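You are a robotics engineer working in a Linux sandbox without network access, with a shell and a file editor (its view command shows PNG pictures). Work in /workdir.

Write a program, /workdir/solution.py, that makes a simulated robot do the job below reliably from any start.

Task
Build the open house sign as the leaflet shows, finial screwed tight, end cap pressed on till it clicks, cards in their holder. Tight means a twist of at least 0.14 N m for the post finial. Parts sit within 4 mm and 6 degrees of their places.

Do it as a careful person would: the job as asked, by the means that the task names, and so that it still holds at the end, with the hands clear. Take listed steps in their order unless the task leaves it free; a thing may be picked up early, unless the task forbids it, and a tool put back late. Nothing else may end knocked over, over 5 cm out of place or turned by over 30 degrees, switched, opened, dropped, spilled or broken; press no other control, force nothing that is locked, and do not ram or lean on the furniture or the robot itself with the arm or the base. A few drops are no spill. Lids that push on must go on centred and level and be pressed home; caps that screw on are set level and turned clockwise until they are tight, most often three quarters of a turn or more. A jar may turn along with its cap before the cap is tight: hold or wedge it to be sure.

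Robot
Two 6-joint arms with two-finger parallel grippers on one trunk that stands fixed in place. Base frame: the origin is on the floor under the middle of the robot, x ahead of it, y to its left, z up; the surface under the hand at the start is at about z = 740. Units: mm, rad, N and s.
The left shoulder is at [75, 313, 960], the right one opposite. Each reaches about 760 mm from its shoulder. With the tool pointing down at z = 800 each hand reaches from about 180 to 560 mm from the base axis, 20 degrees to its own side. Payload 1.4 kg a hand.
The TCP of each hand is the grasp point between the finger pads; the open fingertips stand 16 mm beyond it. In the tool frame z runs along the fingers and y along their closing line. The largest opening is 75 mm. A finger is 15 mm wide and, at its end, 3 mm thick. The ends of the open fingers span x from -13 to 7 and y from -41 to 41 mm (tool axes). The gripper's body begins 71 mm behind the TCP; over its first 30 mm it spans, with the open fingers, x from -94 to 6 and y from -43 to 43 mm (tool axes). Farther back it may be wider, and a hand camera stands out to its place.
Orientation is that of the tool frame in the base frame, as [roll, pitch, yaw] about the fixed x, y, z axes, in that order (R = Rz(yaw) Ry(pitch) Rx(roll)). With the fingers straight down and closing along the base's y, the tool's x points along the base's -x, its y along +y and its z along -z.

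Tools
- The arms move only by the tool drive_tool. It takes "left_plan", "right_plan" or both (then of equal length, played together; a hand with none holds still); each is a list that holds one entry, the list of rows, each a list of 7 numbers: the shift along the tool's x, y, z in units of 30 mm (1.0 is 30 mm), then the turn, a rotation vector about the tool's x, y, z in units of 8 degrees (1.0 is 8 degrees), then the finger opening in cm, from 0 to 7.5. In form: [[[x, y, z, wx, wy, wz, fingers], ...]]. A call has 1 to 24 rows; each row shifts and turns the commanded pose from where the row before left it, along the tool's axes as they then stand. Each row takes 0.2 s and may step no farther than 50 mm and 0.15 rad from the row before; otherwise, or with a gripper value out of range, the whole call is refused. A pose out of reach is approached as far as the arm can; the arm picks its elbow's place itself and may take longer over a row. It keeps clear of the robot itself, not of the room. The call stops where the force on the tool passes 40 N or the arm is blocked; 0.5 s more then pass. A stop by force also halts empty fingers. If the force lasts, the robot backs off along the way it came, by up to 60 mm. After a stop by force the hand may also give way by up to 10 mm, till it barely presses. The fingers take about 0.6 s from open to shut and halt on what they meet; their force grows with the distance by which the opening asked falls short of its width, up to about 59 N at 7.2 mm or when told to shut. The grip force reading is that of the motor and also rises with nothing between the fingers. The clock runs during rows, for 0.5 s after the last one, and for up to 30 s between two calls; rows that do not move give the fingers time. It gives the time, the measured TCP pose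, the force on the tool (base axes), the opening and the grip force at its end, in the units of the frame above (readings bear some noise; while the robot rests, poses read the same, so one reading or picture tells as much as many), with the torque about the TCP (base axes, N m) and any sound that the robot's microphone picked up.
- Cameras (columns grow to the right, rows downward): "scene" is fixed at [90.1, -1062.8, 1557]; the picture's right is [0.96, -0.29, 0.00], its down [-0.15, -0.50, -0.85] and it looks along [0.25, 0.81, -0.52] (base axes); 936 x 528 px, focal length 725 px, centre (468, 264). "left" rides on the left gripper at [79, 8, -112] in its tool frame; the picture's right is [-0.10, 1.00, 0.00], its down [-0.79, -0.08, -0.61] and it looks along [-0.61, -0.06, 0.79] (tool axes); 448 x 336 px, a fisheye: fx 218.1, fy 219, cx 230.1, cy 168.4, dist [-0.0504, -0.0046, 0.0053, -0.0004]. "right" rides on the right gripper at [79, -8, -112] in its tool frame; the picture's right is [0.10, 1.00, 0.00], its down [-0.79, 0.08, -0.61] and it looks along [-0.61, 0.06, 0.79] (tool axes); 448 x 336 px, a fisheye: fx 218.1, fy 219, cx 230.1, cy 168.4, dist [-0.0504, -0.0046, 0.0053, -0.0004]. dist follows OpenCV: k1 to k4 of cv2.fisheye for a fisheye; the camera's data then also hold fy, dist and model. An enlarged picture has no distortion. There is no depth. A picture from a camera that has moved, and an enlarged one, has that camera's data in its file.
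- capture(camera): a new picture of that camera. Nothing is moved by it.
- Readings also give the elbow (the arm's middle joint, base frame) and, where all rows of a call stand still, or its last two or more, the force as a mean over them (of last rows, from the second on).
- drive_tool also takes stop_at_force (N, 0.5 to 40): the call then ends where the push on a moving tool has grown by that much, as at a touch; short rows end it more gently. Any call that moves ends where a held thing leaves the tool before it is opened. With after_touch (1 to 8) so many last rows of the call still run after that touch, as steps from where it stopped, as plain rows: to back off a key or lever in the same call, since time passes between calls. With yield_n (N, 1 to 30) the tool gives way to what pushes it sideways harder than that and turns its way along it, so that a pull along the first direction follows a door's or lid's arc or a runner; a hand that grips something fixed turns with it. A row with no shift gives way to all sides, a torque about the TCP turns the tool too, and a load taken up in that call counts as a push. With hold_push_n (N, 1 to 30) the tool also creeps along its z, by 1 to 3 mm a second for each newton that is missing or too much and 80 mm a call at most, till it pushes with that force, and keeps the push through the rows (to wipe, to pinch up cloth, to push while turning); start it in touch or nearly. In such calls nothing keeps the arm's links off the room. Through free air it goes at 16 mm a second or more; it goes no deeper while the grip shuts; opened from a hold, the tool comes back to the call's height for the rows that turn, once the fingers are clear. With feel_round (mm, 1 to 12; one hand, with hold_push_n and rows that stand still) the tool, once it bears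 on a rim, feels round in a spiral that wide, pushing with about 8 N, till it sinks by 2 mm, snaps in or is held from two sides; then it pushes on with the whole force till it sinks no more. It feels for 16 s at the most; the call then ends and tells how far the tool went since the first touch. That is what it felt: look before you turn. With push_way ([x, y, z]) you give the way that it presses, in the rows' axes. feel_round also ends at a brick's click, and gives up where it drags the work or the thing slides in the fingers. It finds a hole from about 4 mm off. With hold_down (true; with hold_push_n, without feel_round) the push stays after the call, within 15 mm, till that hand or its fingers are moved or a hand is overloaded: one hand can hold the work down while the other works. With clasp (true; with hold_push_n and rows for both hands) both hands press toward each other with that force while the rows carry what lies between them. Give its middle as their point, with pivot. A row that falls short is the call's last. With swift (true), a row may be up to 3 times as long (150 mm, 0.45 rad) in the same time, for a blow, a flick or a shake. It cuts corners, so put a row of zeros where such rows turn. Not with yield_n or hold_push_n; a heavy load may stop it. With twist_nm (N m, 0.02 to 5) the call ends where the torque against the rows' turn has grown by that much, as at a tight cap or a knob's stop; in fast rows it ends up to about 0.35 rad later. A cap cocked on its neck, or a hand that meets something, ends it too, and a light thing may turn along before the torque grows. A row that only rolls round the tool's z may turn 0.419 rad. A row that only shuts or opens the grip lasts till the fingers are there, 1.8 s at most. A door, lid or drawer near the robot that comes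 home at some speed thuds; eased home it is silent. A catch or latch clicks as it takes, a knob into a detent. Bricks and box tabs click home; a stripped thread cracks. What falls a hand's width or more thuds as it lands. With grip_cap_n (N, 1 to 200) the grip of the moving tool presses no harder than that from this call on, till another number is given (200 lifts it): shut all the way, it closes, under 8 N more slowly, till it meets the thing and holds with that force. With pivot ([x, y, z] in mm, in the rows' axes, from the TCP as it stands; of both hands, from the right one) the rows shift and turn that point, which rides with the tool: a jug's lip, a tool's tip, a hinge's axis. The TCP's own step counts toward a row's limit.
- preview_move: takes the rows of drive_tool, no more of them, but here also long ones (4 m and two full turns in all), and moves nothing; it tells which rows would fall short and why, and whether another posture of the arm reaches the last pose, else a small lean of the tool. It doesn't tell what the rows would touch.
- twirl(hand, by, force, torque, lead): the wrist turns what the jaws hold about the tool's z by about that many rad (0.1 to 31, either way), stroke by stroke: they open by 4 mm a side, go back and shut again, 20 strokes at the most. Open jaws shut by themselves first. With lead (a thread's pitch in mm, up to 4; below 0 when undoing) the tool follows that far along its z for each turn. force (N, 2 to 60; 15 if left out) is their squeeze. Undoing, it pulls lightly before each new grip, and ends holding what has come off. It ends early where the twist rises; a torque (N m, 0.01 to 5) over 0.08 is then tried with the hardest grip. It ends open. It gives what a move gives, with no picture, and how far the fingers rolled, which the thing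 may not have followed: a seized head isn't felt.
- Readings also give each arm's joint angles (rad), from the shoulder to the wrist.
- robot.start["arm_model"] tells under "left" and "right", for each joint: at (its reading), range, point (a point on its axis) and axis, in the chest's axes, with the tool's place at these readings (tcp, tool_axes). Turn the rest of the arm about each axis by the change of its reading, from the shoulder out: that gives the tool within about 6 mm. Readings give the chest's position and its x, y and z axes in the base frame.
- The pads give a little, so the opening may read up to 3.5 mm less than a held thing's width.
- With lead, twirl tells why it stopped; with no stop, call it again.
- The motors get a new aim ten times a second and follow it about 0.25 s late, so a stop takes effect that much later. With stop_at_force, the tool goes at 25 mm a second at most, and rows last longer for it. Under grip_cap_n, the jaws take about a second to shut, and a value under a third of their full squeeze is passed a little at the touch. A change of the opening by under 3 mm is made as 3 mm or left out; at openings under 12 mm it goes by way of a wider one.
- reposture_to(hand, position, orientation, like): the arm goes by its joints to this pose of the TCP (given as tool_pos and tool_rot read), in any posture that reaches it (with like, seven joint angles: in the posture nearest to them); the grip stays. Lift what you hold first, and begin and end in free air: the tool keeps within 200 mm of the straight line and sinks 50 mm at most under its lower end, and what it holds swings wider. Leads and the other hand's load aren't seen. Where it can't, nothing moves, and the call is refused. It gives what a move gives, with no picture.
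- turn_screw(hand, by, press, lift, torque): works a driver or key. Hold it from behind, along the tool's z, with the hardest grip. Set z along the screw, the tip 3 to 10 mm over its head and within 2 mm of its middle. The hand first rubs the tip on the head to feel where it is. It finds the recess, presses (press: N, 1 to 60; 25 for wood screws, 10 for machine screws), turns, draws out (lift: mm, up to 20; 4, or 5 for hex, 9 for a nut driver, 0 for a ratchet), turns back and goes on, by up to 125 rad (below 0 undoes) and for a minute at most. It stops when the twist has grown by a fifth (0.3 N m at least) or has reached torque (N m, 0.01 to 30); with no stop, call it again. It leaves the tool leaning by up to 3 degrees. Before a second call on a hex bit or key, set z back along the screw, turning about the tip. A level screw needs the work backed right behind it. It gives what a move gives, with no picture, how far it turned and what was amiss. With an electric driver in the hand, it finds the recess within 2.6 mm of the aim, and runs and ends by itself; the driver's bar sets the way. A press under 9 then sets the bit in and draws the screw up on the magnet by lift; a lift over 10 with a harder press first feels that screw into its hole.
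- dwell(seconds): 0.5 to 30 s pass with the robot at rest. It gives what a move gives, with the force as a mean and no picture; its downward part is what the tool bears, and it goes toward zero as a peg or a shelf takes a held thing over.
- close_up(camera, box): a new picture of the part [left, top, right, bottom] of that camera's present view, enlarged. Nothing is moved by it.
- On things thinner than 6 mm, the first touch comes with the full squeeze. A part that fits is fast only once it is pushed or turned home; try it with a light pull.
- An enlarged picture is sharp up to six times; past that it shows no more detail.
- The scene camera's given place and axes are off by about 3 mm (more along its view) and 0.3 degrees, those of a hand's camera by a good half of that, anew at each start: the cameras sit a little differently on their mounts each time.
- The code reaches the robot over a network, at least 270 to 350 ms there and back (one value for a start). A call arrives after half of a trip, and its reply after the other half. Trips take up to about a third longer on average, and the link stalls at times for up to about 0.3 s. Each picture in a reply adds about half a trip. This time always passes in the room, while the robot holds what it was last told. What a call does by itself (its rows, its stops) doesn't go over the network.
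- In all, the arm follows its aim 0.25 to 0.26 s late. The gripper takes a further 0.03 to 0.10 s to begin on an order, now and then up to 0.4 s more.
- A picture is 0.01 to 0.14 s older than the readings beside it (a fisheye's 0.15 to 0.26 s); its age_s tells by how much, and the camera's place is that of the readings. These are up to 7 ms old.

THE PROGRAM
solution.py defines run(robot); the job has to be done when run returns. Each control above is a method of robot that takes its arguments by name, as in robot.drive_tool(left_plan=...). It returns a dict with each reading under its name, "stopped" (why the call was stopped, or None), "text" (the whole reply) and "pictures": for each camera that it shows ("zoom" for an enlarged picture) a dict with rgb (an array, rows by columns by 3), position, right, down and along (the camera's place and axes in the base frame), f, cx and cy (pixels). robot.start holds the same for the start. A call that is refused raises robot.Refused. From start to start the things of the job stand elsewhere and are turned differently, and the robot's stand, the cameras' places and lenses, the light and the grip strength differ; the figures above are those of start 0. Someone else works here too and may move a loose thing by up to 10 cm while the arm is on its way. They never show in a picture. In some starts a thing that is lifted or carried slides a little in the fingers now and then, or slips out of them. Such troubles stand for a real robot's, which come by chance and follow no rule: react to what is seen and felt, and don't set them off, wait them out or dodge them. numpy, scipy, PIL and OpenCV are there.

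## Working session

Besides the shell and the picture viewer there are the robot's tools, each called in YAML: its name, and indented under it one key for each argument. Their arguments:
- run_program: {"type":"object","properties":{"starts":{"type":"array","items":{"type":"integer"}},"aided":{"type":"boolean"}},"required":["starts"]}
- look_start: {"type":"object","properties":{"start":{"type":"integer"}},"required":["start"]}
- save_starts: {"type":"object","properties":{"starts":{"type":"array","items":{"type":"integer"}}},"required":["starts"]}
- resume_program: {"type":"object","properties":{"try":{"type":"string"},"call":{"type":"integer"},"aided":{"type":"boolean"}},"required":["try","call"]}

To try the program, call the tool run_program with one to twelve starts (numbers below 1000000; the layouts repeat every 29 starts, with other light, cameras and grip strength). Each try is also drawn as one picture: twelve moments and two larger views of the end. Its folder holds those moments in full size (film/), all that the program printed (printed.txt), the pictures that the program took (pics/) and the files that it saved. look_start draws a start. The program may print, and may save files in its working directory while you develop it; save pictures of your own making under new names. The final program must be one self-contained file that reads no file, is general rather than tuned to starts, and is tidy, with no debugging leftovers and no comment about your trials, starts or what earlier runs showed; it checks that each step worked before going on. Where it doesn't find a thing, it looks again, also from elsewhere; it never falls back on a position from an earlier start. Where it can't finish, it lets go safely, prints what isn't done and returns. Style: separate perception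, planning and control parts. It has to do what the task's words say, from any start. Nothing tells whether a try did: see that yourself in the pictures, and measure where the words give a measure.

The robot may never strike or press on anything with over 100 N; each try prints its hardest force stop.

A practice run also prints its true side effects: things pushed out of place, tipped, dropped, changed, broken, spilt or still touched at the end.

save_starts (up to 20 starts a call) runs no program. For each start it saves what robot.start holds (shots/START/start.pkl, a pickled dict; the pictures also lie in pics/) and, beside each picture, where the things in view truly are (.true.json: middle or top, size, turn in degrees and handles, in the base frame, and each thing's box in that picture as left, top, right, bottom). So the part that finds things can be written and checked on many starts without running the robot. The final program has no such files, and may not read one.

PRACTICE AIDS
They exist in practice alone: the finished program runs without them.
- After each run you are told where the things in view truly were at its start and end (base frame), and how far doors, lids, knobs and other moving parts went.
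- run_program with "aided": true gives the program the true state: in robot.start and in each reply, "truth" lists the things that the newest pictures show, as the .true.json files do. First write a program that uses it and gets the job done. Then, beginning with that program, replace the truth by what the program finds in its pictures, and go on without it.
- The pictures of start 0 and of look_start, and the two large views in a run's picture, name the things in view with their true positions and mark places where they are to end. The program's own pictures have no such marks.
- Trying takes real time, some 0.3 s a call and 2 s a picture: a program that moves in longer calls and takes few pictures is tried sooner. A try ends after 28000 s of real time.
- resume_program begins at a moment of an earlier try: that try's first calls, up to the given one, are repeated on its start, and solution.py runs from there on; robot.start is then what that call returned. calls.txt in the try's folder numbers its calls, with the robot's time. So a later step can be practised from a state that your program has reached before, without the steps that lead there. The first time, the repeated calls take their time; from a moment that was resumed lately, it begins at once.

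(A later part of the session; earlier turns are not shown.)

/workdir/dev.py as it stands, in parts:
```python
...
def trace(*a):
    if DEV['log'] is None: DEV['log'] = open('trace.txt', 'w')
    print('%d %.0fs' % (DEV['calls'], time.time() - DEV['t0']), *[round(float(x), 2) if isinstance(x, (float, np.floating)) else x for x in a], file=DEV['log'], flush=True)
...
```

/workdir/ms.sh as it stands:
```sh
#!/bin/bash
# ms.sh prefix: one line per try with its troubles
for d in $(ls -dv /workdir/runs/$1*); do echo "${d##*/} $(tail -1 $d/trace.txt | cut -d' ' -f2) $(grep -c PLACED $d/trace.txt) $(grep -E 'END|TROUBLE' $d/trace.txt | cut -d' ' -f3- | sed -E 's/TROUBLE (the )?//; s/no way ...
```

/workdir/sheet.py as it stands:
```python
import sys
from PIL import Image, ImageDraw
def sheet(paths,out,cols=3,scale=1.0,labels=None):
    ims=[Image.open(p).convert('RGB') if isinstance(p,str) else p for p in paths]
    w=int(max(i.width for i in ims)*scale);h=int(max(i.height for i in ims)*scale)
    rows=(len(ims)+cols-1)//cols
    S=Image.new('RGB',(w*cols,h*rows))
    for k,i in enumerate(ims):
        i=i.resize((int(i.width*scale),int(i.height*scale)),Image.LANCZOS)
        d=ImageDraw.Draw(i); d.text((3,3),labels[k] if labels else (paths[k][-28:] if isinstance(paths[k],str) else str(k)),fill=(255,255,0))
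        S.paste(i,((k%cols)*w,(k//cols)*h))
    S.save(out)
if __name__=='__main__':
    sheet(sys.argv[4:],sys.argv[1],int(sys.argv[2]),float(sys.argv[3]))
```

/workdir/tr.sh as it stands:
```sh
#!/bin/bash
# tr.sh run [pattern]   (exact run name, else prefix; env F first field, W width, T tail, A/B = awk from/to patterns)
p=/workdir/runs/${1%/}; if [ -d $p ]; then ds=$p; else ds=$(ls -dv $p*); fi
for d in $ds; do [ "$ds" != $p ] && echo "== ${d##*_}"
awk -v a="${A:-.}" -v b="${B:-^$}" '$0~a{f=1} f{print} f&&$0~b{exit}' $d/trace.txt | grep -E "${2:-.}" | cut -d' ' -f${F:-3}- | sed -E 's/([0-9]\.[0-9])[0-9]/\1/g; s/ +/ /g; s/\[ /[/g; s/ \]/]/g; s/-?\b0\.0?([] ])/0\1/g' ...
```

run_program:
  starts: [4,7,16,27,58,59,60,61,63,64,66,67]
  aided: true

```text
start 4: the program ran to its end; ended at 1999 s after 1194 calls; force stops 0; side effects: none; picture: runs/048_start4/film.png
truly, at the start (base frame, mm): sign post middle [293.0, 71.0, 754.0], turned -59.0 degrees; sign arm middle [339.0, -243.0, 754.0], turned -96.0 degrees; brass locking peg middle [634.0, -91.0, 760.0], turned -130.0 degrees; hanging sign panel middle [542.0, 219.0, 806.0], turned -82.0 degrees; rider strip middle [497.0, 238.0, 764.0], turned -82.0 degrees; card holder middle [269.0, -182.0, 754.0], turned -110.0 degrees; sales card pack middle [640.0, 17.0, 765.0], turned 137.0 degrees; arm end cap middle [401.0, -251.0, 749.0], turned 6.0 degrees; post finial middle [248.0, -82.0, 755.0], turned 154.0 degrees; sign base middle [470.0, -75.0, 768.0], turned -90.0 degrees; sign parts rack middle [501.0, 213.0, 749.0], turned -82.0 degrees
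truly, at the end (base frame, mm): sign post middle [495.0, 9.0, 858.0], turned -90.0 degrees; sign arm middle [496.0, -76.0, 908.0], turned 90.0 degrees; brass locking peg middle [495.0, 33.0, 919.0], turned -101.0 degrees; hanging sign panel middle [495.0, -92.0, 863.0], turned -90.0 degrees; rider strip middle [496.0, -92.0, 929.0], turned -90.0 degrees; card holder middle [431.0, -16.0, 771.0], turned -90.0 degrees; sales card pack middle [431.0, -16.0, 786.0], turned 90.0 degrees; arm end cap middle [496.0, -201.0, 903.0], turned 3.0 degrees; post finial middle [495.0, 8.0, 974.0], turned -10.0 degrees
At the finial: the rider isn't seen on the sign.

start 7: the program ran to its end; ended at 1729 s after 1103 calls; force stops 0; side effects: none; picture: runs/048_start7/film.png
truly, at the start (base frame, mm): sign post middle [290.0, 144.0, 754.0], turned -91.0 degrees; sign arm middle [358.0, -130.0, 754.0], turned -82.0 degrees; brass locking peg middle [296.0, 321.0, 760.0], turned 55.0 degrees; hanging sign panel middle [468.0, 267.0, 806.0], turned -97.0 degrees; rider strip middle [429.0, 298.0, 764.0], turned -97.0 degrees; card holder middle [496.0, -323.0, 754.0], turned 78.0 degrees; sales card pack middle [658.0, 108.0, 765.0], turned 18.0 degrees; arm end cap middle [596.0, -40.0, 749.0], turned 20.0 degrees; post finial middle [609.0, -171.0, 755.0], turned 164.0 degrees; sign parts rack middle [426.0, 272.0, 749.0], turned -97.0 degrees; sign base middle [470.0, 25.0, 768.0], turned -90.0 degrees
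truly, at the end (base frame, mm): sign post middle [495.0, 109.0, 858.0], turned 90.0 degrees; sign arm middle [495.0, 24.0, 908.0], turned 90.0 degrees; brass locking peg middle [495.0, 133.0, 919.0], turned 35.0 degrees; hanging sign panel middle [495.0, 9.0, 863.0], turned -90.0 degrees; rider strip middle [495.0, 6.0, 929.0], turned -90.0 degrees; card holder middle [431.0, 85.0, 771.0], turned 90.0 degrees; sales card pack middle [431.0, 86.0, 786.0], turned -90.0 degrees; arm end cap middle [495.0, -101.0, 903.0], turned 179.0 degrees; post finial middle [495.0, 108.0, 974.0], turned 108.0 degrees
At the cards: the cards doesn't go home.

start 16: the program ran to its end; ended at 2588 s after 1602 calls; force stops 0; side effects: none; picture: runs/048_start16/film.png
truly, at the start (base frame, mm): sign post middle [382.0, 73.0, 754.0], turned -99.0 degrees; sign arm middle [322.0, -207.0, 754.0], turned -74.0 degrees; brass locking peg middle [435.0, 275.0, 760.0], turned -133.0 degrees; hanging sign panel middle [603.0, 224.0, 806.0], turned -88.0 degrees; rider strip middle [560.0, 248.0, 764.0], turned -88.0 degrees; card holder middle [712.0, -56.0, 754.0], turned 141.0 degrees; sales card pack middle [464.0, 137.0, 765.0], turned 98.0 degrees; arm end cap middle [563.0, -286.0, 749.0], turned 9.0 degrees; post finial middle [466.0, -344.0, 755.0], turned -70.0 degrees; sign base middle [520.0, -75.0, 768.0], turned -90.0 degrees; sign parts rack middle [561.0, 222.0, 749.0], turned -88.0 degrees
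truly, at the end (base frame, mm): sign post middle [512.0, 4.0, 858.0], turned 84.0 degrees; sign arm middle [501.0, -81.0, 908.0], turned 83.0 degrees; brass locking peg middle [515.0, 28.0, 919.0], turned -176.0 degrees; hanging sign panel middle [499.0, -98.0, 863.0], turned -97.0 degrees; rider strip middle [499.0, -98.0, 929.0], turned -97.0 degrees; card holder middle [446.0, -13.0, 771.0], turned 84.0 degrees; sales card pack middle [447.0, -13.0, 786.0], turned 84.0 degrees; arm end cap middle [485.0, -205.0, 904.0], turned -5.0 degrees; post finial middle [511.0, 3.0, 973.0], turned 103.0 degrees
At the holder: no way is found to bring the holder to its place.
At the holder: no way is found to bring the holder to its place.
At the holder: no way is found to bring the holder to its place.
At the holder: no way is found to bring the holder to its place.
At the finial: the finial has slid in the hand.
At the finial: the finial has slid in the hand.
At the finial: the finial has slid in the hand.
At the finial: the finial has slid in the hand.
At the finial: the finial has slid in the hand.
At the base: the base isn't back in its place.

start 27: the program ran to its end; ended at 2102 s after 1262 calls; force stops 0; side effects: none; picture: runs/048_start27/film.png
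truly, at the start (base frame, mm): sign post middle [276.0, -91.0, 754.0], turned -91.0 degrees; sign arm middle [358.0, -241.0, 754.0], turned -90.0 degrees; brass locking peg middle [523.0, -335.0, 760.0], turned -155.0 degrees; hanging sign panel middle [515.0, 76.0, 806.0], turned -94.0 degrees; rider strip middle [475.0, 105.0, 764.0], turned -94.0 degrees; card holder middle [499.0, -433.0, 754.0], turned -65.0 degrees; sales card pack middle [693.0, 29.0, 765.0], turned 93.0 degrees; arm end cap middle [423.0, -514.0, 749.0], turned -163.0 degrees; post finial middle [358.0, -565.0, 755.0], turned -103.0 degrees; sign base middle [520.0, -175.0, 768.0], turned -90.0 degrees; sign parts rack middle [473.0, 79.0, 749.0], turned -94.0 degrees
truly, at the end (base frame, mm): sign post middle [525.0, -98.0, 858.0], turned -105.0 degrees; sign arm middle [503.0, -180.0, 908.0], turned 75.0 degrees; brass locking peg middle [531.0, -74.0, 919.0], turned 133.0 degrees; hanging sign panel middle [499.0, -193.0, 863.0], turned -105.0 degrees; rider strip middle [498.0, -197.0, 929.0], turned -105.0 degrees; card holder middle [456.0, -104.0, 771.0], turned 75.0 degrees; sales card pack middle [456.0, -103.0, 786.0], turned 75.0 degrees; arm end cap middle [470.0, -300.0, 903.0], turned 161.0 degrees; post finial middle [524.0, -99.0, 973.0], turned 113.0 degrees
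truly, parts that move: back door lever turns from 0 (shut) to 40 (open) degrees: -0 at the start, -0 to -0 on the way, -0 at the end
At the arm: the right hand met something.
At the holder: the right hand met something.
At the cards: the cards has slid in the hand.
At the cards: the cards has slid in the hand.

start 58: the program ran to its end; ended at 2474 s after 2066 calls; force stops 0; side effects: none; picture: runs/048_start58/film.png
truly, at the start (base frame, mm): sign post middle [294.0, 146.0, 754.0], turned -76.0 degrees; sign arm middle [341.0, -114.0, 754.0], turned -79.0 degrees; brass locking peg middle [603.0, -143.0, 760.0], turned 43.0 degrees; hanging sign panel middle [500.0, 253.0, 806.0], turned -104.0 degrees; rider strip middle [466.0, 288.0, 764.0], turned -104.0 degrees; card holder middle [449.0, -250.0, 754.0], turned 50.0 degrees; sales card pack middle [659.0, 284.0, 765.0], turned 125.0 degrees; arm end cap middle [270.0, -226.0, 749.0], turned -50.0 degrees; post finial middle [242.0, -68.0, 755.0], turned -176.0 degrees; sign parts rack middle [459.0, 263.0, 749.0], turned -104.0 degrees; sign base middle [470.0, -25.0, 768.0], turned -90.0 degrees
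truly, at the end (base frame, mm): sign post middle [508.0, 57.0, 858.0], turned 86.0 degrees; sign arm middle [502.0, -27.0, 908.0], turned 86.0 degrees; brass locking peg middle [509.0, 82.0, 919.0], turned -121.0 degrees; hanging sign panel middle [497.0, 276.0, 806.0], turned -101.0 degrees; rider strip middle [467.0, 305.0, 764.0], turned -101.0 degrees; card holder middle [449.0, -250.0, 754.0], turned 50.0 degrees; sales card pack middle [659.0, 284.0, 765.0], turned 125.0 degrees; arm end cap middle [270.0, -226.0, 749.0], turned -50.0 degrees; post finial middle [242.0, -68.0, 755.0], turned -176.0 degrees
At the post: the post doesn't go home.
At the post: the post doesn't go home.
At the panel: the panel isn't where it should lie.
At the panel: the panel isn't found.
At the panel: the panel isn't found.
At the panel: the panel isn't found.
At the panel: the panel isn't found.
At the panel: the panel isn't found.
At the panel: the panel isn't found.

start 59: the program ran to its end; ended at 1876 s after 1163 calls; force stops 0; side effects: none; picture: runs/048_start59/film.png
truly, at the start (base frame, mm): sign post middle [395.0, 77.0, 754.0], turned -85.0 degrees; sign arm middle [326.0, -295.0, 754.0], turned -92.0 degrees; brass locking peg middle [332.0, -122.0, 760.0], turned 149.0 degrees; hanging sign panel middle [607.0, 99.0, 806.0], turned -83.0 degrees; rider strip middle [562.0, 120.0, 764.0], turned -83.0 degrees; card holder middle [390.0, -526.0, 754.0], turned 82.0 degrees; sales card pack middle [607.0, -115.0, 765.0], turned 46.0 degrees; arm end cap middle [449.0, -359.0, 749.0], turned 95.0 degrees; post finial middle [558.0, -358.0, 755.0], turned 155.0 degrees; sign base middle [470.0, -175.0, 768.0], turned -90.0 degrees
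truly, at the end (base frame, mm): sign post middle [495.0, -91.0, 858.0], turned 90.0 degrees; sign arm middle [494.0, -177.0, 908.0], turned 93.0 degrees; brass locking peg middle [495.0, -67.0, 919.0], turned 122.0 degrees; hanging sign panel middle [494.0, -191.0, 863.0], turned -90.0 degrees; rider strip middle [494.0, -193.0, 929.0], turned -91.0 degrees; card holder middle [431.0, -115.0, 771.0], turned 90.0 degrees; sales card pack middle [432.0, -114.0, 786.0], turned -90.0 degrees; arm end cap middle [492.0, -302.0, 904.0], turned -1.0 degrees; post finial middle [495.0, -92.0, 973.0], turned 160.0 degrees
truly, parts that move: back door lever turns from 0 (shut) to 40 (open) degrees: -0 at the start, -0 to -0 on the way, -0 at the end
At the arm: the arm isn't where it should lie.

start 60: the program ran to its end; ended at 1799 s after 1087 calls; force stops 0; side effects: none; picture: runs/048_start60/film.png
truly, at the start (base frame, mm): sign post middle [326.0, 30.0, 754.0], turned -89.0 degrees; sign arm middle [377.0, -297.0, 754.0], turned -92.0 degrees; brass locking peg middle [591.0, -171.0, 760.0], turned -18.0 degrees; hanging sign panel middle [498.0, 202.0, 806.0], turned -58.0 degrees; rider strip middle [448.0, 202.0, 764.0], turned -58.0 degrees; card holder middle [530.0, -337.0, 754.0], turned 94.0 degrees; sales card pack middle [286.0, -137.0, 765.0], turned -83.0 degrees; arm end cap middle [442.0, -439.0, 749.0], turned 175.0 degrees; post finial middle [295.0, -342.0, 755.0], turned -139.0 degrees; sign base middle [470.0, -125.0, 768.0], turned -90.0 degrees; sign parts rack middle [462.0, 180.0, 749.0], turned -58.0 degrees; sign leaflet middle [724.0, -353.0, 873.0], turned -90.0 degrees
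truly, at the end (base frame, mm): sign post middle [518.0, -50.0, 858.0], turned -105.0 degrees; sign arm middle [496.0, -132.0, 908.0], turned 75.0 degrees; brass locking peg middle [524.0, -27.0, 919.0], turned 71.0 degrees; hanging sign panel middle [491.0, -147.0, 863.0], turned -105.0 degrees; rider strip middle [490.0, -150.0, 929.0], turned -105.0 degrees; card holder middle [449.0, -57.0, 771.0], turned -105.0 degrees; sales card pack middle [449.0, -56.0, 786.0], turned -105.0 degrees; arm end cap middle [463.0, -253.0, 903.0], turned 164.0 degrees; post finial middle [518.0, -52.0, 973.0], turned -99.0 degrees
truly, parts that move: back door lever turns from 0 (shut) to 40 (open) degrees: -0 at the start, -0 to -0 on the way, -0 at the end

start 61: the program ran to its end; ended at 1726 s after 1074 calls; force stops 0; side effects: none; picture: runs/048_start61/film.png
truly, at the start (base frame, mm): sign post middle [308.0, 115.0, 754.0], turned -76.0 degrees; sign arm middle [335.0, -188.0, 754.0], turned -94.0 degrees; brass locking peg middle [498.0, 385.0, 760.0], turned 124.0 degrees; hanging sign panel middle [496.0, 221.0, 806.0], turned -78.0 degrees; rider strip middle [449.0, 238.0, 764.0], turned -78.0 degrees; card holder middle [267.0, -99.0, 754.0], turned -95.0 degrees; sales card pack middle [651.0, 265.0, 765.0], turned 27.0 degrees; arm end cap middle [572.0, -108.0, 749.0], turned -145.0 degrees; post finial middle [535.0, -233.0, 755.0], turned -61.0 degrees; sign parts rack middle [455.0, 212.0, 749.0], turned -78.0 degrees; sign base middle [470.0, -25.0, 768.0], turned -90.0 degrees
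truly, at the end (base frame, mm): sign post middle [495.0, 60.0, 858.0], turned 90.0 degrees; sign arm middle [495.0, -26.0, 908.0], turned 90.0 degrees; brass locking peg middle [495.0, 83.0, 919.0], turned 15.0 degrees; hanging sign panel middle [495.0, -43.0, 863.0], turned -90.0 degrees; rider strip middle [495.0, -45.0, 929.0], turned -90.0 degrees; card holder middle [431.0, 35.0, 771.0], turned -90.0 degrees; sales card pack middle [431.0, 35.0, 786.0], turned -90.0 degrees; arm end cap middle [494.0, -151.0, 904.0], turned -4.0 degrees; post finial middle [495.0, 58.0, 973.0], turned 167.0 degrees
At the arm: the arm is another way round than it seemed.
At the arm: the arm is another way round than it seemed.

start 63: the program ran to its end; ended at 1908 s after 1166 calls; force stops 0; side effects: none; picture: runs/048_start63/film.png
truly, at the start (base frame, mm): sign post middle [327.0, 95.0, 754.0], turned -82.0 degrees; sign arm middle [386.0, -201.0, 754.0], turned -93.0 degrees; brass locking peg middle [321.0, 241.0, 760.0], turned -56.0 degrees; hanging sign panel middle [547.0, 242.0, 806.0], turned -87.0 degrees; rider strip middle [503.0, 265.0, 764.0], turned -87.0 degrees; card holder middle [567.0, -302.0, 754.0], turned 23.0 degrees; sales card pack middle [661.0, 243.0, 765.0], turned 174.0 degrees; arm end cap middle [450.0, -274.0, 749.0], turned -93.0 degrees; post finial middle [301.0, -283.0, 755.0], turned -136.0 degrees; sign base middle [520.0, -75.0, 768.0], turned -90.0 degrees; sign parts rack middle [505.0, 239.0, 749.0], turned -87.0 degrees
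truly, at the end (base frame, mm): sign post middle [516.0, 32.0, 858.0], turned 92.0 degrees; sign arm middle [521.0, -54.0, 908.0], turned 89.0 degrees; brass locking peg middle [515.0, 55.0, 919.0], turned -20.0 degrees; hanging sign panel middle [521.0, -68.0, 863.0], turned -88.0 degrees; rider strip middle [522.0, -72.0, 929.0], turned -87.0 degrees; card holder middle [453.0, 5.0, 771.0], turned 92.0 degrees; sales card pack middle [454.0, 4.0, 786.0], turned 92.0 degrees; arm end cap middle [527.0, -179.0, 904.0], turned -175.0 degrees; post finial middle [516.0, 30.0, 973.0], turned 131.0 degrees
At the holder: a move was stopped: stopped in row 12 (right hand): the held thing left the tool; the commanded pose is now the measured one.
At the cards: the left hand met something.
At the cards: the left hand met something.
At the cards: the left hand met something.
At the cards: the left hand met something.

start 64: the program ran to its end; ended at 1868 s after 1159 calls; force stops 0; side effects: none; picture: runs/048_start64/film.png
truly, at the start (base frame, mm): sign post middle [310.0, 19.0, 754.0], turned -120.0 degrees; sign arm middle [352.0, -331.0, 754.0], turned -87.0 degrees; brass locking peg middle [610.0, -145.0, 760.0], turned 31.0 degrees; hanging sign panel middle [624.0, 126.0, 806.0], turned -75.0 degrees; rider strip middle [577.0, 140.0, 764.0], turned -75.0 degrees; card holder middle [515.0, -479.0, 754.0], turned -99.0 degrees; sales card pack middle [704.0, -115.0, 765.0], turned 145.0 degrees; arm end cap middle [510.0, -379.0, 749.0], turned -50.0 degrees; post finial middle [244.0, -293.0, 755.0], turned -132.0 degrees; sign base middle [470.0, -175.0, 768.0], turned -90.0 degrees; sign parts rack middle [584.0, 115.0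, 749.0], turned -75.0 degrees
truly, at the end (base frame, mm): sign post middle [495.0, -91.0, 858.0], turned 90.0 degrees; sign arm middle [497.0, -177.0, 908.0], turned 90.0 degrees; brass locking peg middle [494.0, -68.0, 919.0], turned 32.0 degrees; hanging sign panel middle [498.0, -193.0, 863.0], turned -89.0 degrees; rider strip middle [497.0, -195.0, 929.0], turned -89.0 degrees; card holder middle [432.0, -116.0, 771.0], turned -90.0 degrees; sales card pack middle [432.0, -115.0, 786.0], turned -90.0 degrees; arm end cap middle [499.0, -302.0, 904.0], turned -179.0 degrees; post finial middle [495.0, -92.0, 973.0], turned 158.0 degrees
truly, parts that move: back door lever turns from 0 (shut) to 40 (open) degrees: -0 at the start, -0 to -0 on the way, -0 at the end
At the peg: the peg doesn't go home.

start 66: the program ran to its end; ended at 1747 s after 1046 calls; force stops 0; side effects: none; picture: runs/048_start66/film.png
truly, at the start (base frame, mm): sign post middle [328.0, 100.0, 754.0], turned -72.0 degrees; sign arm middle [349.0, -169.0, 754.0], turned -84.0 degrees; brass locking peg middle [583.0, 28.0, 760.0], turned -94.0 degrees; hanging sign panel middle [548.0, 203.0, 806.0], turned -119.0 degrees; rider strip middle [524.0, 246.0, 764.0], turned -119.0 degrees; card holder middle [362.0, -406.0, 754.0], turned -134.0 degrees; sales card pack middle [346.0, 304.0, 765.0], turned 57.0 degrees; arm end cap middle [243.0, -260.0, 749.0], turned 163.0 degrees; post finial middle [407.0, -328.0, 755.0], turned -83.0 degrees; sign parts rack middle [512.0, 223.0, 749.0], turned -119.0 degrees; sign base middle [470.0, -75.0, 768.0], turned -90.0 degrees
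truly, at the end (base frame, mm): sign post middle [495.0, 9.0, 858.0], turned -90.0 degrees; sign arm middle [495.0, -78.0, 908.0], turned 90.0 degrees; brass locking peg middle [495.0, 31.0, 919.0], turned -79.0 degrees; hanging sign panel middle [495.0, -93.0, 863.0], turned -90.0 degrees; rider strip middle [495.0, -96.0, 929.0], turned -90.0 degrees; card holder middle [432.0, -16.0, 771.0], turned -89.0 degrees; sales card pack middle [433.0, -15.0, 786.0], turned -89.0 degrees; arm end cap middle [494.0, -203.0, 904.0], turned -1.0 degrees; post finial middle [495.0, 8.0, 973.0], turned 135.0 degrees
At the holder: the holder doesn't go home.

start 67: the program ran to its end; ended at 2325 s after 1479 calls; force stops 0; side effects: none; picture: runs/048_start67/film.png
truly, at the start (base frame, mm): sign post middle [387.0, 138.0, 754.0], turned -96.0 degrees; sign arm middle [393.0, -191.0, 754.0], turned -81.0 degrees; brass locking peg middle [451.0, -114.0, 760.0], turned -161.0 degrees; hanging sign panel middle [616.0, 225.0, 806.0], turned -89.0 degrees; rider strip middle [573.0, 250.0, 764.0], turned -89.0 degrees; card holder middle [697.0, 48.0, 754.0], turned -122.0 degrees; sales card pack middle [468.0, 87.0, 765.0], turned 73.0 degrees; arm end cap middle [680.0, -139.0, 749.0], turned 170.0 degrees; post finial middle [476.0, -239.0, 755.0], turned -162.0 degrees
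truly, at the end (base frame, mm): sign post middle [589.0, 49.0, 858.0], turned -99.0 degrees; sign arm middle [574.0, -36.0, 908.0], turned 81.0 degrees; brass locking peg middle [593.0, 71.0, 919.0], turned 2.0 degrees; hanging sign panel middle [571.0, -52.0, 863.0], turned -100.0 degrees; rider strip middle [571.0, -54.0, 929.0], turned -100.0 degrees; card holder middle [522.0, 35.0, 771.0], turned -99.0 degrees; sales card pack middle [521.0, 36.0, 786.0], turned 81.0 degrees; arm end cap middle [552.0, -159.0, 904.0], turned -7.0 degrees; post finial middle [589.0, 47.0, 973.0], turned 16.0 degrees
At the holder: the left hand met something.
At the post: the post is out of its seat, with other parts on it.
At the peg: the peg isn't where it should lie.
At the peg: the peg isn't where it should lie.
At the rider: the rider has slid in the hand.
At the rider: the rider has slid in the hand.
At the finial: a move was stopped: stopped in row 7 (right hand): the held thing left the tool; the commanded pose is now the measured one.
```

```bash
cd /workdir && du -sh . && ls runs/048_start58/pics | wc -l; W=10 ./ms.sh 048 | cut -d' ' -f1-3 | tr '\n' ';'; echo; F=1 W=120 H=70 ./tr.sh 048_start58 'MOVE|TROUBLE|FIND (panel|rack|rider)|UNSURE|fit.* (panel|rack).* f[3-9][0-9] |BASE' | cut -d' ' -f1,3- | sed 's/moved//' | head -56
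```

```text
3.6G	.
3528
048_start4 2999s 10;048_start7 2647s 11;048_start16 3639s 12;048_start27 3222s 12;048_start58 3514s 3;048_start59 2759s 12;048_start60 2909s 11;048_start61 2574s 9;048_start63 2908s 11;048_start64 2843s 10;048_start66 2564s 10;048_start67 3456s 10;
14 fit#4 rack n139 f58 w40  0.0mm 0.0deg
14 FIND rack 0 0.5 off 5mm 180deg
28 FIND panel 0 0.1 off 837mm 76deg
28 FIND panel 14 0.1 off 837mm 76deg
42 FIND rider 0 0.2 off 53mm 180deg
50 FIND rider 14 0.5 off 5mm 5deg
65 UNSURE 0 ['panel', 'finial']
72 fit#50 rack n127 f48 w34  0.0mm 0.0deg
83 FIND panel 0 0.1 off 845mm 76deg
84 FIND panel 14 0.1 off 845mm 76deg
88 UNSURE 1 ['panel', 'finial']
93 fit#77 rack n175 f40 w23  0.1mm 0.1deg
109 FIND panel 0 0.1 off 428mm 14deg
109 FIND panel 14 0.1 off 428mm 14deg
111 UNSURE 2 ['panel']
116 fit#100 rack n141 f51 w40  0.0mm 0.0deg
131 FIND panel 0 0 off 660mm 16deg
131 FIND panel 14 0 off 660mm 16deg
131 UNSURE 3 ['panel']
138 fit#123 rack n130 f48 w37  0.0mm 0.0deg
151 FIND panel 0 0.1 off 841mm 76deg
152 FIND panel 14 0.1 off 841mm 76deg
152 UNSURE 4 ['panel']
157 fit#147 rack n174 f42 w25  0.0mm 0.0deg
173 FIND panel 0 0.1 off 428mm 14deg
173 FIND panel 14 0.1 off 428mm 14deg
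173 UNSURE 5 ['panel']
173 BASE [0 0 0]
173 MOVE post take left 4.0 
187 MOVE post place left 1.6 
248 TROUBLE the post doesn't go home
256 fit#195 rack n27 f91 w50  0.0mm 0.0deg
256 FIND rack 0 0.7 off 4mm 179deg
271 FIND panel 0 0.1 off 247mm 123deg
282 UNSURE 0 ['panel']
282 MOVE post place left 3.6 
340 TROUBLE the post doesn't go home
365 fit#248 rack n275 f62 w51  4.7mm 0.3deg
380 FIND panel 0 0.1 off 297mm 124deg
395 FIND rider 0 0.4 off 16mm 5deg
415 UNSURE 0 ['panel', 'rider', 'finial']
415 MOVE post take left 3.3 
431 MOVE post place left 0.1 
467 MOVE arm take right 2.4 
484 MOVE arm place right 0.3 
524 MOVE peg take right 15.5 
537 MOVE peg set down right 11.8 
552 MOVE peg take left 4.4 
566 MOVE peg place left 0.8 
606 MOVE panel take left 10.3 
611 TROUBLE the panel isn't where it should lie
626 fit#354 rack n287 f61 w50  0.8mm 0.2deg
642 FIND panel 0 0 off 852mm 79deg
650 FIND panel 14 0 off 474mm 17deg
662 FIND rider 0 0.4 off 15mm 5deg
674 UNSURE 0 ['panel', 'rider', 'finial']
```

```bash
cd /workdir && d=runs/048_start58; F=1 W=120 H=22 ./tr.sh 048_start58 . | cut -d' ' -f1,3- | sed 's/moved.*//' | tr '\n' ';'; python3 sheet.py v/a.png 3 0.55 $d/f003.jpg $d/f004.jpg $d/f007.jpg $d/f013.jpg $d/f050.jpg $d/f077.jpg
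```

```text
998 fit#661 panel n188 f2 w3 p21 ;998 fit#662 panel n191 f2 w2 p23 ;998 fit#663 panel n197 f3 w3 p18 ;998 fit#664 panel n224 f2 w2 p36 ;1000 fit#665 panel n188 f11 w4 p30 ;1002 fit#666 panel n187 f11 w3 p38 ;1004 fit#667 panel n196 f9 w4 p8 ;1006 fit#668 panel n205 f10 w3 p9 ;1008 fit#669 panel n191 f5 w3 p2 ;1010 fit#670 panel n183 f7 w3 p2 ;1010 FIND panel 0 0.1 off 441mm 11deg;1012 fit#671 panel n161 f6 w3 p79 ;1014 fit#672 panel n164 f11 w3 p78 ;1016 fit#673 panel n174 f8 w3 p75 ;1018 fit#674 panel n165 f7 w7 p81 ;1018 FIND panel 14 0.1 off 471mm 8deg;1020 fit#675 rider n115 f51 w15 ;1022 fit#676 rider n102 f27 w9 p36 ;1022 fit#677 rider n101 f29 w10 p42 ;1022 fit#678 rider n102 f28 w8 p42 ;1022 fit#679 rider n142 f9 w7 p14 ;1022 fit#680 rider n114 f12 w11 p40 ;Traceback (most recent call last):
  File "/workdir/sheet.py", line 14, in <module>
    sheet(sys.argv[4:],sys.argv[1],int(sys.argv[2]),float(sys.argv[3]))
    ~~~~~^^^^^^^^^^^^^^^^^^^^^^^^^^^^^^^^^^^^^^^^^^^^^^^^^^^^^^^^^^^^^^
  File "/workdir/sheet.py", line 4, in sheet
    ims=[Image.open(p).convert('RGB') if isinstance(p,str) else p for p in paths]
         ~~~~~~~~~~^^^
    fp = builtins.open(filename, "rb")
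FileNotFoundError: [Errno 2] No such file or directory: 'runs/048_start58/f003.jpg'
```

View /workdir/v/a.png

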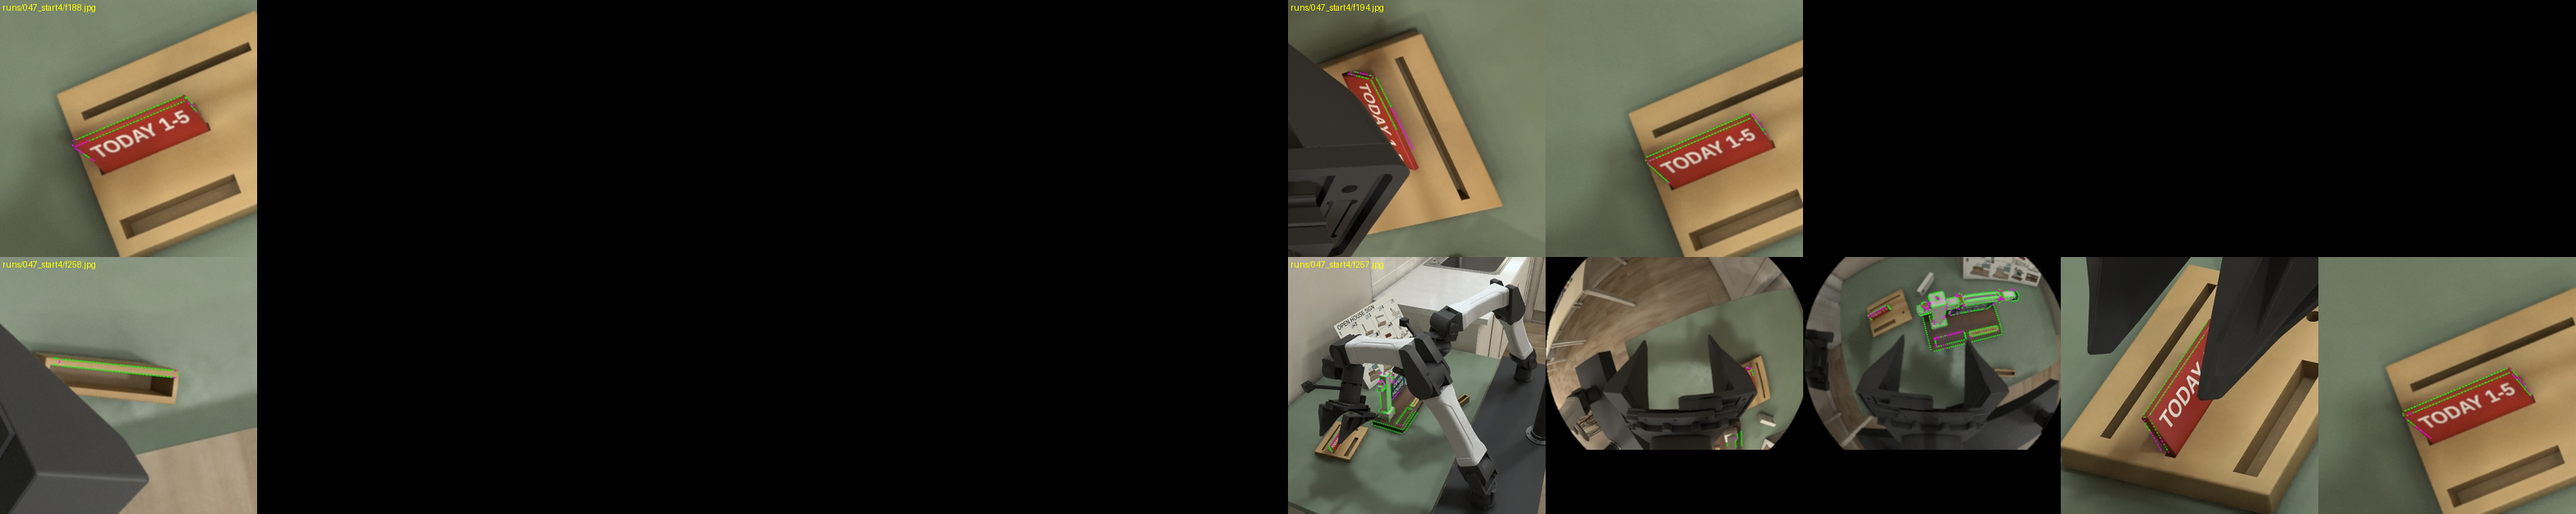

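```bash
cd /workdir && sed -i 's/T:-1000/T:-100000/' tr.sh && sed -i 's/for p in paths\]/for p in paths if not isinstance(p,str) or __import__("os").path.exists(p)]/' sheet.py && d=runs/048_start58; python3 sheet.py v/a.png 2 0.6 $d/f004.jpg $d/f050.jpg $d/f354.jpg $(ls $d/pics/*.png | sort -t/ -k4 -n | grep scene | head -1)
```

```text
(no output)
```

View /workdir/v/a.png

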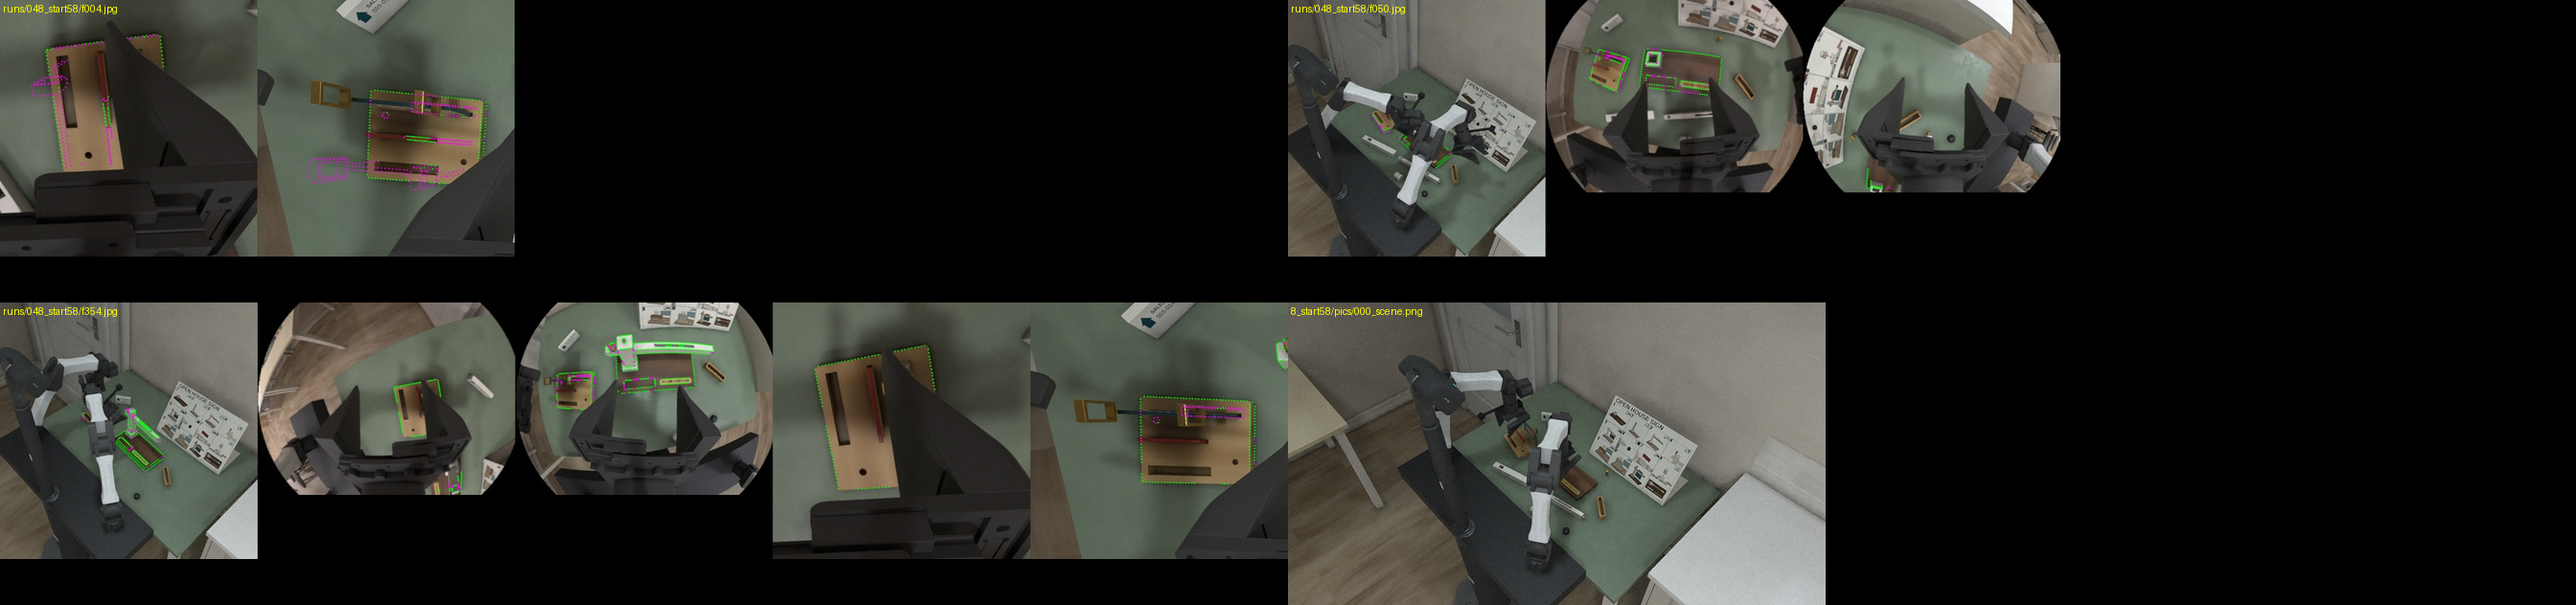

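```bash
cd /workdir && for s in 16 27 67; do echo == $s; F=1 W=140 H=4000 ./tr.sh 048_start$s 'MOVE|TROUBLE|WHERE|SEARCHED|fit#[0-9]* [a-z]* ' | cut -d' ' -f1,3- | grep -B3 -A1 "has slid" | sed 's/install make_move //; s/moved //' | grep -v "TROUBLE\|^--" | head -24; done; grep -h SEARCHED runs/048*/trace.txt | wc -l
```

```text
== 16
784 fit#275 finial n174 f52 w39 0.9mm 1.0deg
790 fit#277 finial n186 f55 w37 1.4mm 0.4deg
795 fit#279 finial n177 f64 w50 2.3mm 15.1deg
795 WHERE take look_at_held check_held
814 fit#294 cards n38 f50 w36 1.3mm 0.5deg
814 MOVE finial place left 4.1 
821 fit#296 finial n238 f66 w50 1.9mm 14.8deg
821 WHERE place look_at_joint check_held
881 fit#332 finial n173 f61 w36 0.4mm 0.3deg
886 fit#334 finial n186 f46 w32 1.0mm 0.3deg
891 fit#336 finial n173 f64 w50 1.8mm 15.0deg
891 WHERE take look_at_held check_held
920 fit#356 cards n169 f32 w4 p99 0.0mm 0.0deg
920 MOVE finial place left 6.7 
926 fit#358 finial n263 f67 w49 1.0mm 18.8deg
926 WHERE place look_at_joint check_held
998 fit#406 finial n157 f68 w50 0.5mm 0.4deg
1003 fit#408 finial n154 f65 w39 1.2mm 0.3deg
1009 fit#410 finial n179 f72 w40 2.0mm 14.8deg
1009 WHERE take look_at_held check_held
== 27
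1041 fit#310 cards n236 f74 w51 2.2mm 0.4deg
1047 fit#312 cards n215 f66 w35 2.6mm 0.5deg
1055 fit#314 cards n354 f69 w40 12.6mm 2.9deg
1055 WHERE take look_at_held check_held
1109 fit#334 cards n161 f49 w14 0.1mm 0.3deg
1109 fit#335 cards n102 f58 w30 88.1mm 89.5deg
1109 SEARCHED cards 0.3 0.5 [1.4 1.6 -9.9 -1. -89.4 -2.0]
1109 WHERE place seat push_home look_under_load look_at_joint check_held
== 67
886 fit#352 rider n440 f8 w5 21.7mm 50.2deg
886 fit#353 rider n487 f13 w4 5.3mm 10.1deg
886 SEARCHED rider 0.2 0.2 [-7.5 0.7 8.1 0 -0.6 0.2]
886 WHERE place enter look_at_joint check_held
913 fit#371 finial n108 f4 w3 p92 0.0mm 0.0deg
913 MOVE rider place right 4.6 
920 fit#373 rider n516 f65 w49 11.2mm 0.5deg
920 WHERE place look_at_joint check_held
7
```

```bash
cd /workdir && F=1 W=110 H=22 A='^86[0-9] .*MOVE rider place' ./tr.sh 048_start67 . | cut -d' ' -f1,3- | sed 's/moved //'; echo; F=1 W=150 H=4000 ./tr.sh 048_start67 'MOVE|TROUBLE|WHERE|LAG|slide|BASE|PLACED|SIGN' | cut -d' ' -f1,3- | sed 's/install make_move //' | head -34
```

```text
48 BASE [-21. 0 -6.]
48 MOVE holder take left 45.7 2.0 staging
54 LAG [-4.5 0.1 -6.2 0.2 1.2 0] [-0.3 1.3 -0.9 0.5 -0.3 1.8] [-8.1, 3.4, 2.2]
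57 LAG [-7.1 0.5 -9.6 0.5 2.2 0.1] [-0.3 1.3 -0.9 0.5 -0.3 1.8] [-1.3, 1.6, 4.1]
58 TROUBLE the left hand met something
58 WHERE stage make_move take come_up home_in steer_to check_free
82 MOVE holder take left 46.7 2.0 staging
89 LAG [-3.5 1.4 -6.8 0.4 1.2 0.8] [-0.3 1.2 -0.8 0.5 -0.3 1.7] [-8.0, 3.1, 0.7]
90 LAG [-3.6 1.6 -5.8 0.4 1.2 0.9] [-0.3 1.3 -0.9 0.6 -0.3 1.7] [-6.9, 2.6, 0.9]
93 LAG [-2.8 2.0 -6.3 0.3 1.0 0.8] [-0.3 1.3 -1.0 0.6 -0.3 1.7] [-7.4, 3.7, 1.6]
94 LAG [-3.2 3.1 -5.6 0.5 1.2 0.7] [-0.3 1.3 -1.0 0.6 -0.3 1.7] [5.7, -2.6, 0.9]
95 LAG [-4.3 3. -5.3 0.6 1.3 0.7] [-0.3 1.3 -1.0 0.6 -0.3 1.7] [0.9, -0.3, 1.4]
100 MOVE holder set down left 12.2 staging
112 MOVE post take right 10.6 
129 MOVE post hand over right 8.5 
148 MOVE post place left 0 
178 SIGN {'post': '-0.0/0.5'} true po+0.0
178 PLACED post 0 0.4 0.2
178 MOVE arm take right 10.6 
194 MOVE arm hand over right 8.3 
213 MOVE arm place left 0.1 
261 SIGN {'arm': '-0.1/1.2'} true po+0.6 ar+0.0
261 PLACED arm -0.1 1.1 0.9
261 MOVE cap take right 17.8 2.0 staging
271 LAG [-5.0 -1.0 -5.1 -0.5 1.1 -0.3] [0.1 1.3 -0.8 0.4 0.3 -0.4] [6.7, -1.3, 5.1]
272 LAG [-5.7 -2.5 -5.3 -0.6 1.4 -0.4] [0.1 1.2 -0.8 0.3 0.3 -0.4] [6.6, -1.3, 4.6]
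277 MOVE cap set down right 12.1 staging
305 slide [-14.9 0.4 -4.2] [-7.6 -4.1 -0.5 0 0 -2.4] [1.6, -6.1, -0.7] [0.0, -0.1, 0.8] 27.7 off 2mm 0deg
307 slide [-7.3 4.2 -0.6] [3.6 -4.7 -2.0 -0.4 0.4 1.1] [3.6, -5.9, 0.6] [-0.0, -0.3, 0.7] 27.7 off 3mm 1deg
309 slide [-1.7 5.9 2.1] [10.0 -4.1 -2.5 -0.4 0.4 3.4] [4.0, -6.4, -0.6] [0.0, -0.3, 0.7] 27.7 off 3mm 0deg
311 slide [-1.2 5.1 2.2] [11.7 -4.4 -3.6 -0.2 0.7 3.1] [9.2, -0.7, -0.1] [-0.2, -0.3, 0.4] 27.7 off 3mm 0deg
313 slide [-0.9 5.1 2.2] [12.5 -5.3 -4.7 -0.1 1.1 2.3] [7.0, -5.0, 1.2] [-0.2, -0.2, 0.2] 27.7 off 4mm 0deg
315 slide [-0.7 4.9 2.1] [13.3 -6.8 -5.1 -0.1 1.4 1.9] [10.2, -1.9, 1.9] [-0.2, -0.1, 0] 27.7 off 5mm 0deg
317 slide [-0.3 4.8 1.9] [15.5 -6.9 -6.2 0 1.6 1.5] [9.1, -2.4, 2.0] [-0.2, -0.0, -0.2] 27.7 off 5mm 0deg
```

```bash
cd /workdir && cat > w.sh <<'E'
#!/bin/bash
# w.sh run from to [regex]: the trace between two call numbers
awk -v a=$2 -v b=$3 '$1>=a&&$1<=b' /workdir/runs/$1/trace.txt | grep -E "${4:-.}" | grep -v checkpoint | cut -d' ' -f1,3- | sed -E "s/([0-9]\.[0-9])[0-9]/\1/g; s/ +/ /g; s/\[ /[/g; s/ \]/]/g; s/-?\b0\.0?([] ])/0\1/g; s/moved //; s/install make_move //; s/fit#/#/; s/ 0.0mm 0.0deg//; s/[',]//g" | cut -c1-${W:-110} | head -${H:-40}
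E
chmod +x w.sh; ./w.sh 048_start67 318 420 'slide|base|TROUBLE|WHERE|MOVE|SIGN|FIND (peg|post|base)|PLACED|RECAL'; echo; ./w.sh 048_start67 866 886 | head -16
```

```text
319 #136 base++ n131 f68 w27 1.6mm 0.3deg
319 slide [-0.1 4.6 1.8] [17.3 -7.5 -7.4 0 1.6 1.0] [6.2 -6.0 0.9] [-0.1 -0.2 -0.2] 27.7 off 6mm 0deg
321 #137 base++ n130 f64 w25 0.6mm 0.1deg
321 slide [0 4.5 1.8] [18.0 -7.7 -7.1 0 1.8 0.9] [6.8 -6.3 2.4] [-0.1 -0.1 -0.2] 27.3 off 6mm 0deg
323 #138 base++ n135 f64 w25 0.9mm 0.1deg
323 slide [0 4.4 1.7] [18.9 -8.2 -8.1 0 1.8 0.6] [6.0 -8.5 2.0] [-0.2 -0.2 -0.3] 27.3 off 7mm 0deg
332 #139 base++ n408 f33 w56 2.5mm 0.4deg
334 #140 base n277 f77 w56 1.8mm 0.7deg
334 #141 base++ n67 f28 w47 0.3mm 0.2deg
334 #142 base++ n249 f37 w56 0.3mm 0.2deg
347 TROUBLE the post is out of its seat with other parts on it
347 WHERE install
355 #152 base++ n538 f65 w60 1.1mm 0.2deg
355 SIGN {post: 0.5/1.2} true po+0 ar+1.3
360 #154 base++ n696 f75 w59 0.6mm 0.1deg
360 SIGN {arm: 1.0/2.0} true po+0 ar+1.3
366 #156 base++ n425 f72 w52 0.1mm 0.0deg
366 #157 base++ n62 f57 w44 0.2mm 0.0deg
366 #158 base++ n242 f75 w53 0.2mm 0.0deg
383 FIND peg 0 0.6 off 2mm 4deg
383 MOVE peg take left 20.4 
388 #171 base++ n299 f59 w41 3.8mm 0.2deg
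393 #173 base++ n258 f51 w40 0.3mm 0.2deg
399 #175 base++ n325 f68 w41 1.2mm 0.3deg
399 MOVE peg set down left 16.7 
403 #177 base++ n70 f76 w49 2.1mm 0.4deg
412 #179 base++ n74 f78 w52 4.0mm 0.5deg
412 TROUBLE the peg isnt where it should lie
412 WHERE set_down check_lying
418 #181 base++ n750 f80 w70 0.3mm 0.1deg
418 SIGN {arm: 0.9/2.2} true po+0 ar+1.3

866 gap 4.3 5
871 #324 base+++++ n757 f65 w53 1.3mm 0.2deg
871 #325 rider n299 f63 w36 1.5mm 0.4deg
871 MOVE rider place right 2.1 
878 #326 base+++++ n916 f67 w61 1.4mm 0.2deg
878 #327 rider n493 f67 w53 0.3mm 0.6deg
878 seen -13.5 [1.0 -2.5 0] [-1.3 -0.4 0.2]
880 steer -11.0 [1.7 -0.1 -2.8] [-0.4 0 -0.1]
881 steer -8.0 [0.5 -0.3 -0.8] [-0.4 0 -0.1]
886 #328 base+++++ n951 f37 w9 2.5mm 0.5deg
886 #329 rider n380 f25 w6 11.4mm 0.6deg
886 #330 rider n472 f21 w10 13.6mm 2.0deg
886 #331 rider n478 f22 w7 22.2mm 3.3deg
886 #332 rider n503 f18 w11 17.1mm 6.9deg
886 #333 rider n372 f16 w3 15.0mm 1.1deg
886 #334 rider n482 f21 w4 23.8mm 4.5deg
```

```bash
cd /workdir && d=runs/048_start67; python3 sheet.py v/a.png 1 0.7 $d/f327.jpg $d/f328.jpg;  W=130 H=60 ./w.sh 048_start63 930 1100 'MOVE|WHERE|LAG|steer|edge|press|seen' | tail -42
```

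```text
951 press 6 2.5 1.0 -> 5.9 [-0.4 0.8 0] [0.1 0.1 0] [0.9 -0.3 5.7]
955 seen 4.8 [0.3 0.2 0] [-0.2 -0.1 0.1]
956 press 6.0 2.5 0 -> 6.2 [-0.3 0.4 0] [-0.1 0 0.1] [1.0 0.4 4.3]
960 seen 4.7 [0.3 0.1 0] [-0.2 -0.1 0.1]
968 MOVE panel reseat right 3.3 2.5 0.1 0.5
974 steer -30.0 [1.0 -0.6 -1.2] [-0.5 0 -0.1]
975 steer -16 [-0.5 0.6 -2.6] [-0.4 0.1 0.1]
976 steer -6 [-1.0 -0.1 -0.9] [-0.5 0.2 0]
979 steer 0 [0.5 -0.1 -0.5] [-0.4 0.2 0]
984 seen 155.0 [-0.6 0 0] [0.1 -0.3 -1.0]
985 press 155.5 0 0 -> 156.2 [1.8 0 0.8] [-0.3 -0.3 -0.1] [-5.6 2.0 1.1]
989 seen 155.8 [-0.4 0 1.2] [-0.1 -0.6 -0.9]
996 MOVE cards take left 12.1 
997 LAG [-2.9 2.2 -6.7 1.0 -0.2 -0.4] [0 0.9 -0.3 0.3 0 0] [0.2 -0.4 0.6]
997 LAG [-2.9 2.2 -6.7 1.0 -0.2 -0.4] [0 0.9 -0.3 0.3 0 0] [0.2 -0.4 0.6]
1000 LAG [-5.0 0.9 -9.1 0.2 1.1 0.4] [0 0.9 -0.3 0.2 0 0] [-6.7 0.9 1.5]
1000 steer -30.0 [3.5 -0.9 7.1] [-0.2 -0.6 -0.4]
1001 LAG [-6.9 1.3 -9.4 0.4 1.3 0.5] [0 0.9 -0.3 0.2 0 0] [0.4 0.6 1.7]
1002 WHERE take come_up home_in steer_to check_free
1020 MOVE cards take left 13.8 
1024 LAG [-4.7 -0.8 -6.0 0 1.0 0] [0 0.9 -0.4 0.5 0 0] [-6.9 -0.6 0.3]
1024 steer -30.0 [5.1 0.7 4.9] [0 -1. 0]
1025 LAG [-9.0 -2.3 -7.8 0 1.5 -0.1] [0 1. -0.4 0.5 0 0] [-6.8 0.7 0.8]
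1026 WHERE take come_up home_in steer_to check_free
1044 MOVE cards take left 15.1 
1045 LAG [-2.8 0.4 -7.2 -0.8 0.2 0.7] [0 1.0 -0.6 0.6 0 0] [-6.9 0.7 0.6]
1045 LAG [-2.8 0.4 -7.2 -0.8 0.2 0.7] [0 1.0 -0.6 0.6 0 0] [-6.9 0.7 0.6]
1048 LAG [-5.4 -1.9 -9.6 -0.3 1.4 0] [0 1.0 -0.6 0.6 0 0] [-8.6 0.9 0.2]
1049 WHERE take come_up home_in steer_to check_free
1067 MOVE cards take left 17.1 
1068 LAG [-4.3 -1.3 -10.6 -0.7 0.7 0.5] [0 1.0 -0.6 0.4 0 0] [1.4 -1.1 1.3]
1073 LAG [-2.2 4.3 -9.4 0 1.2 0.7] [-0.1 1.1 -0.6 0.4 0 0] [-8.9 0.2 -0.1]
1073 steer -30.0 [0.6 -4.4 7.4] [0 -0.8 -0.7]
1074 LAG [-1.3 5.5 -8.7 0 1.2 0.9] [-0.1 1.1 -0.6 0.4 0 0] [-5.5 0.3 0.4]
1074 steer -30.0 [-0.6 -2.9 2.1] [0.1 -0.2 -0.5]
1075 LAG [-2.8 4.1 -9.0 0 1.5 0.7] [0 1.1 -0.7 0.4 0 0] [-8.1 -0.3 1.3]
1075 steer -16 [1.0 -0.1 1.4] [0 -0.6 -0.2]
1076 LAG [-1.9 3.9 -10.1 0 1.4 0.6] [0 1.2 -0.7 0.4 0 0] [-7.8 0.7 0.9]
1077 WHERE take come_up steer_to check_free
1095 MOVE cards take left 17.5 
1099 steer -30.0 [-0.6 -0.7 0.4] [0.2 0.2 0]
1100 steer -16 [0 -1.8 0.7] [0.1 0 -0.1]
```

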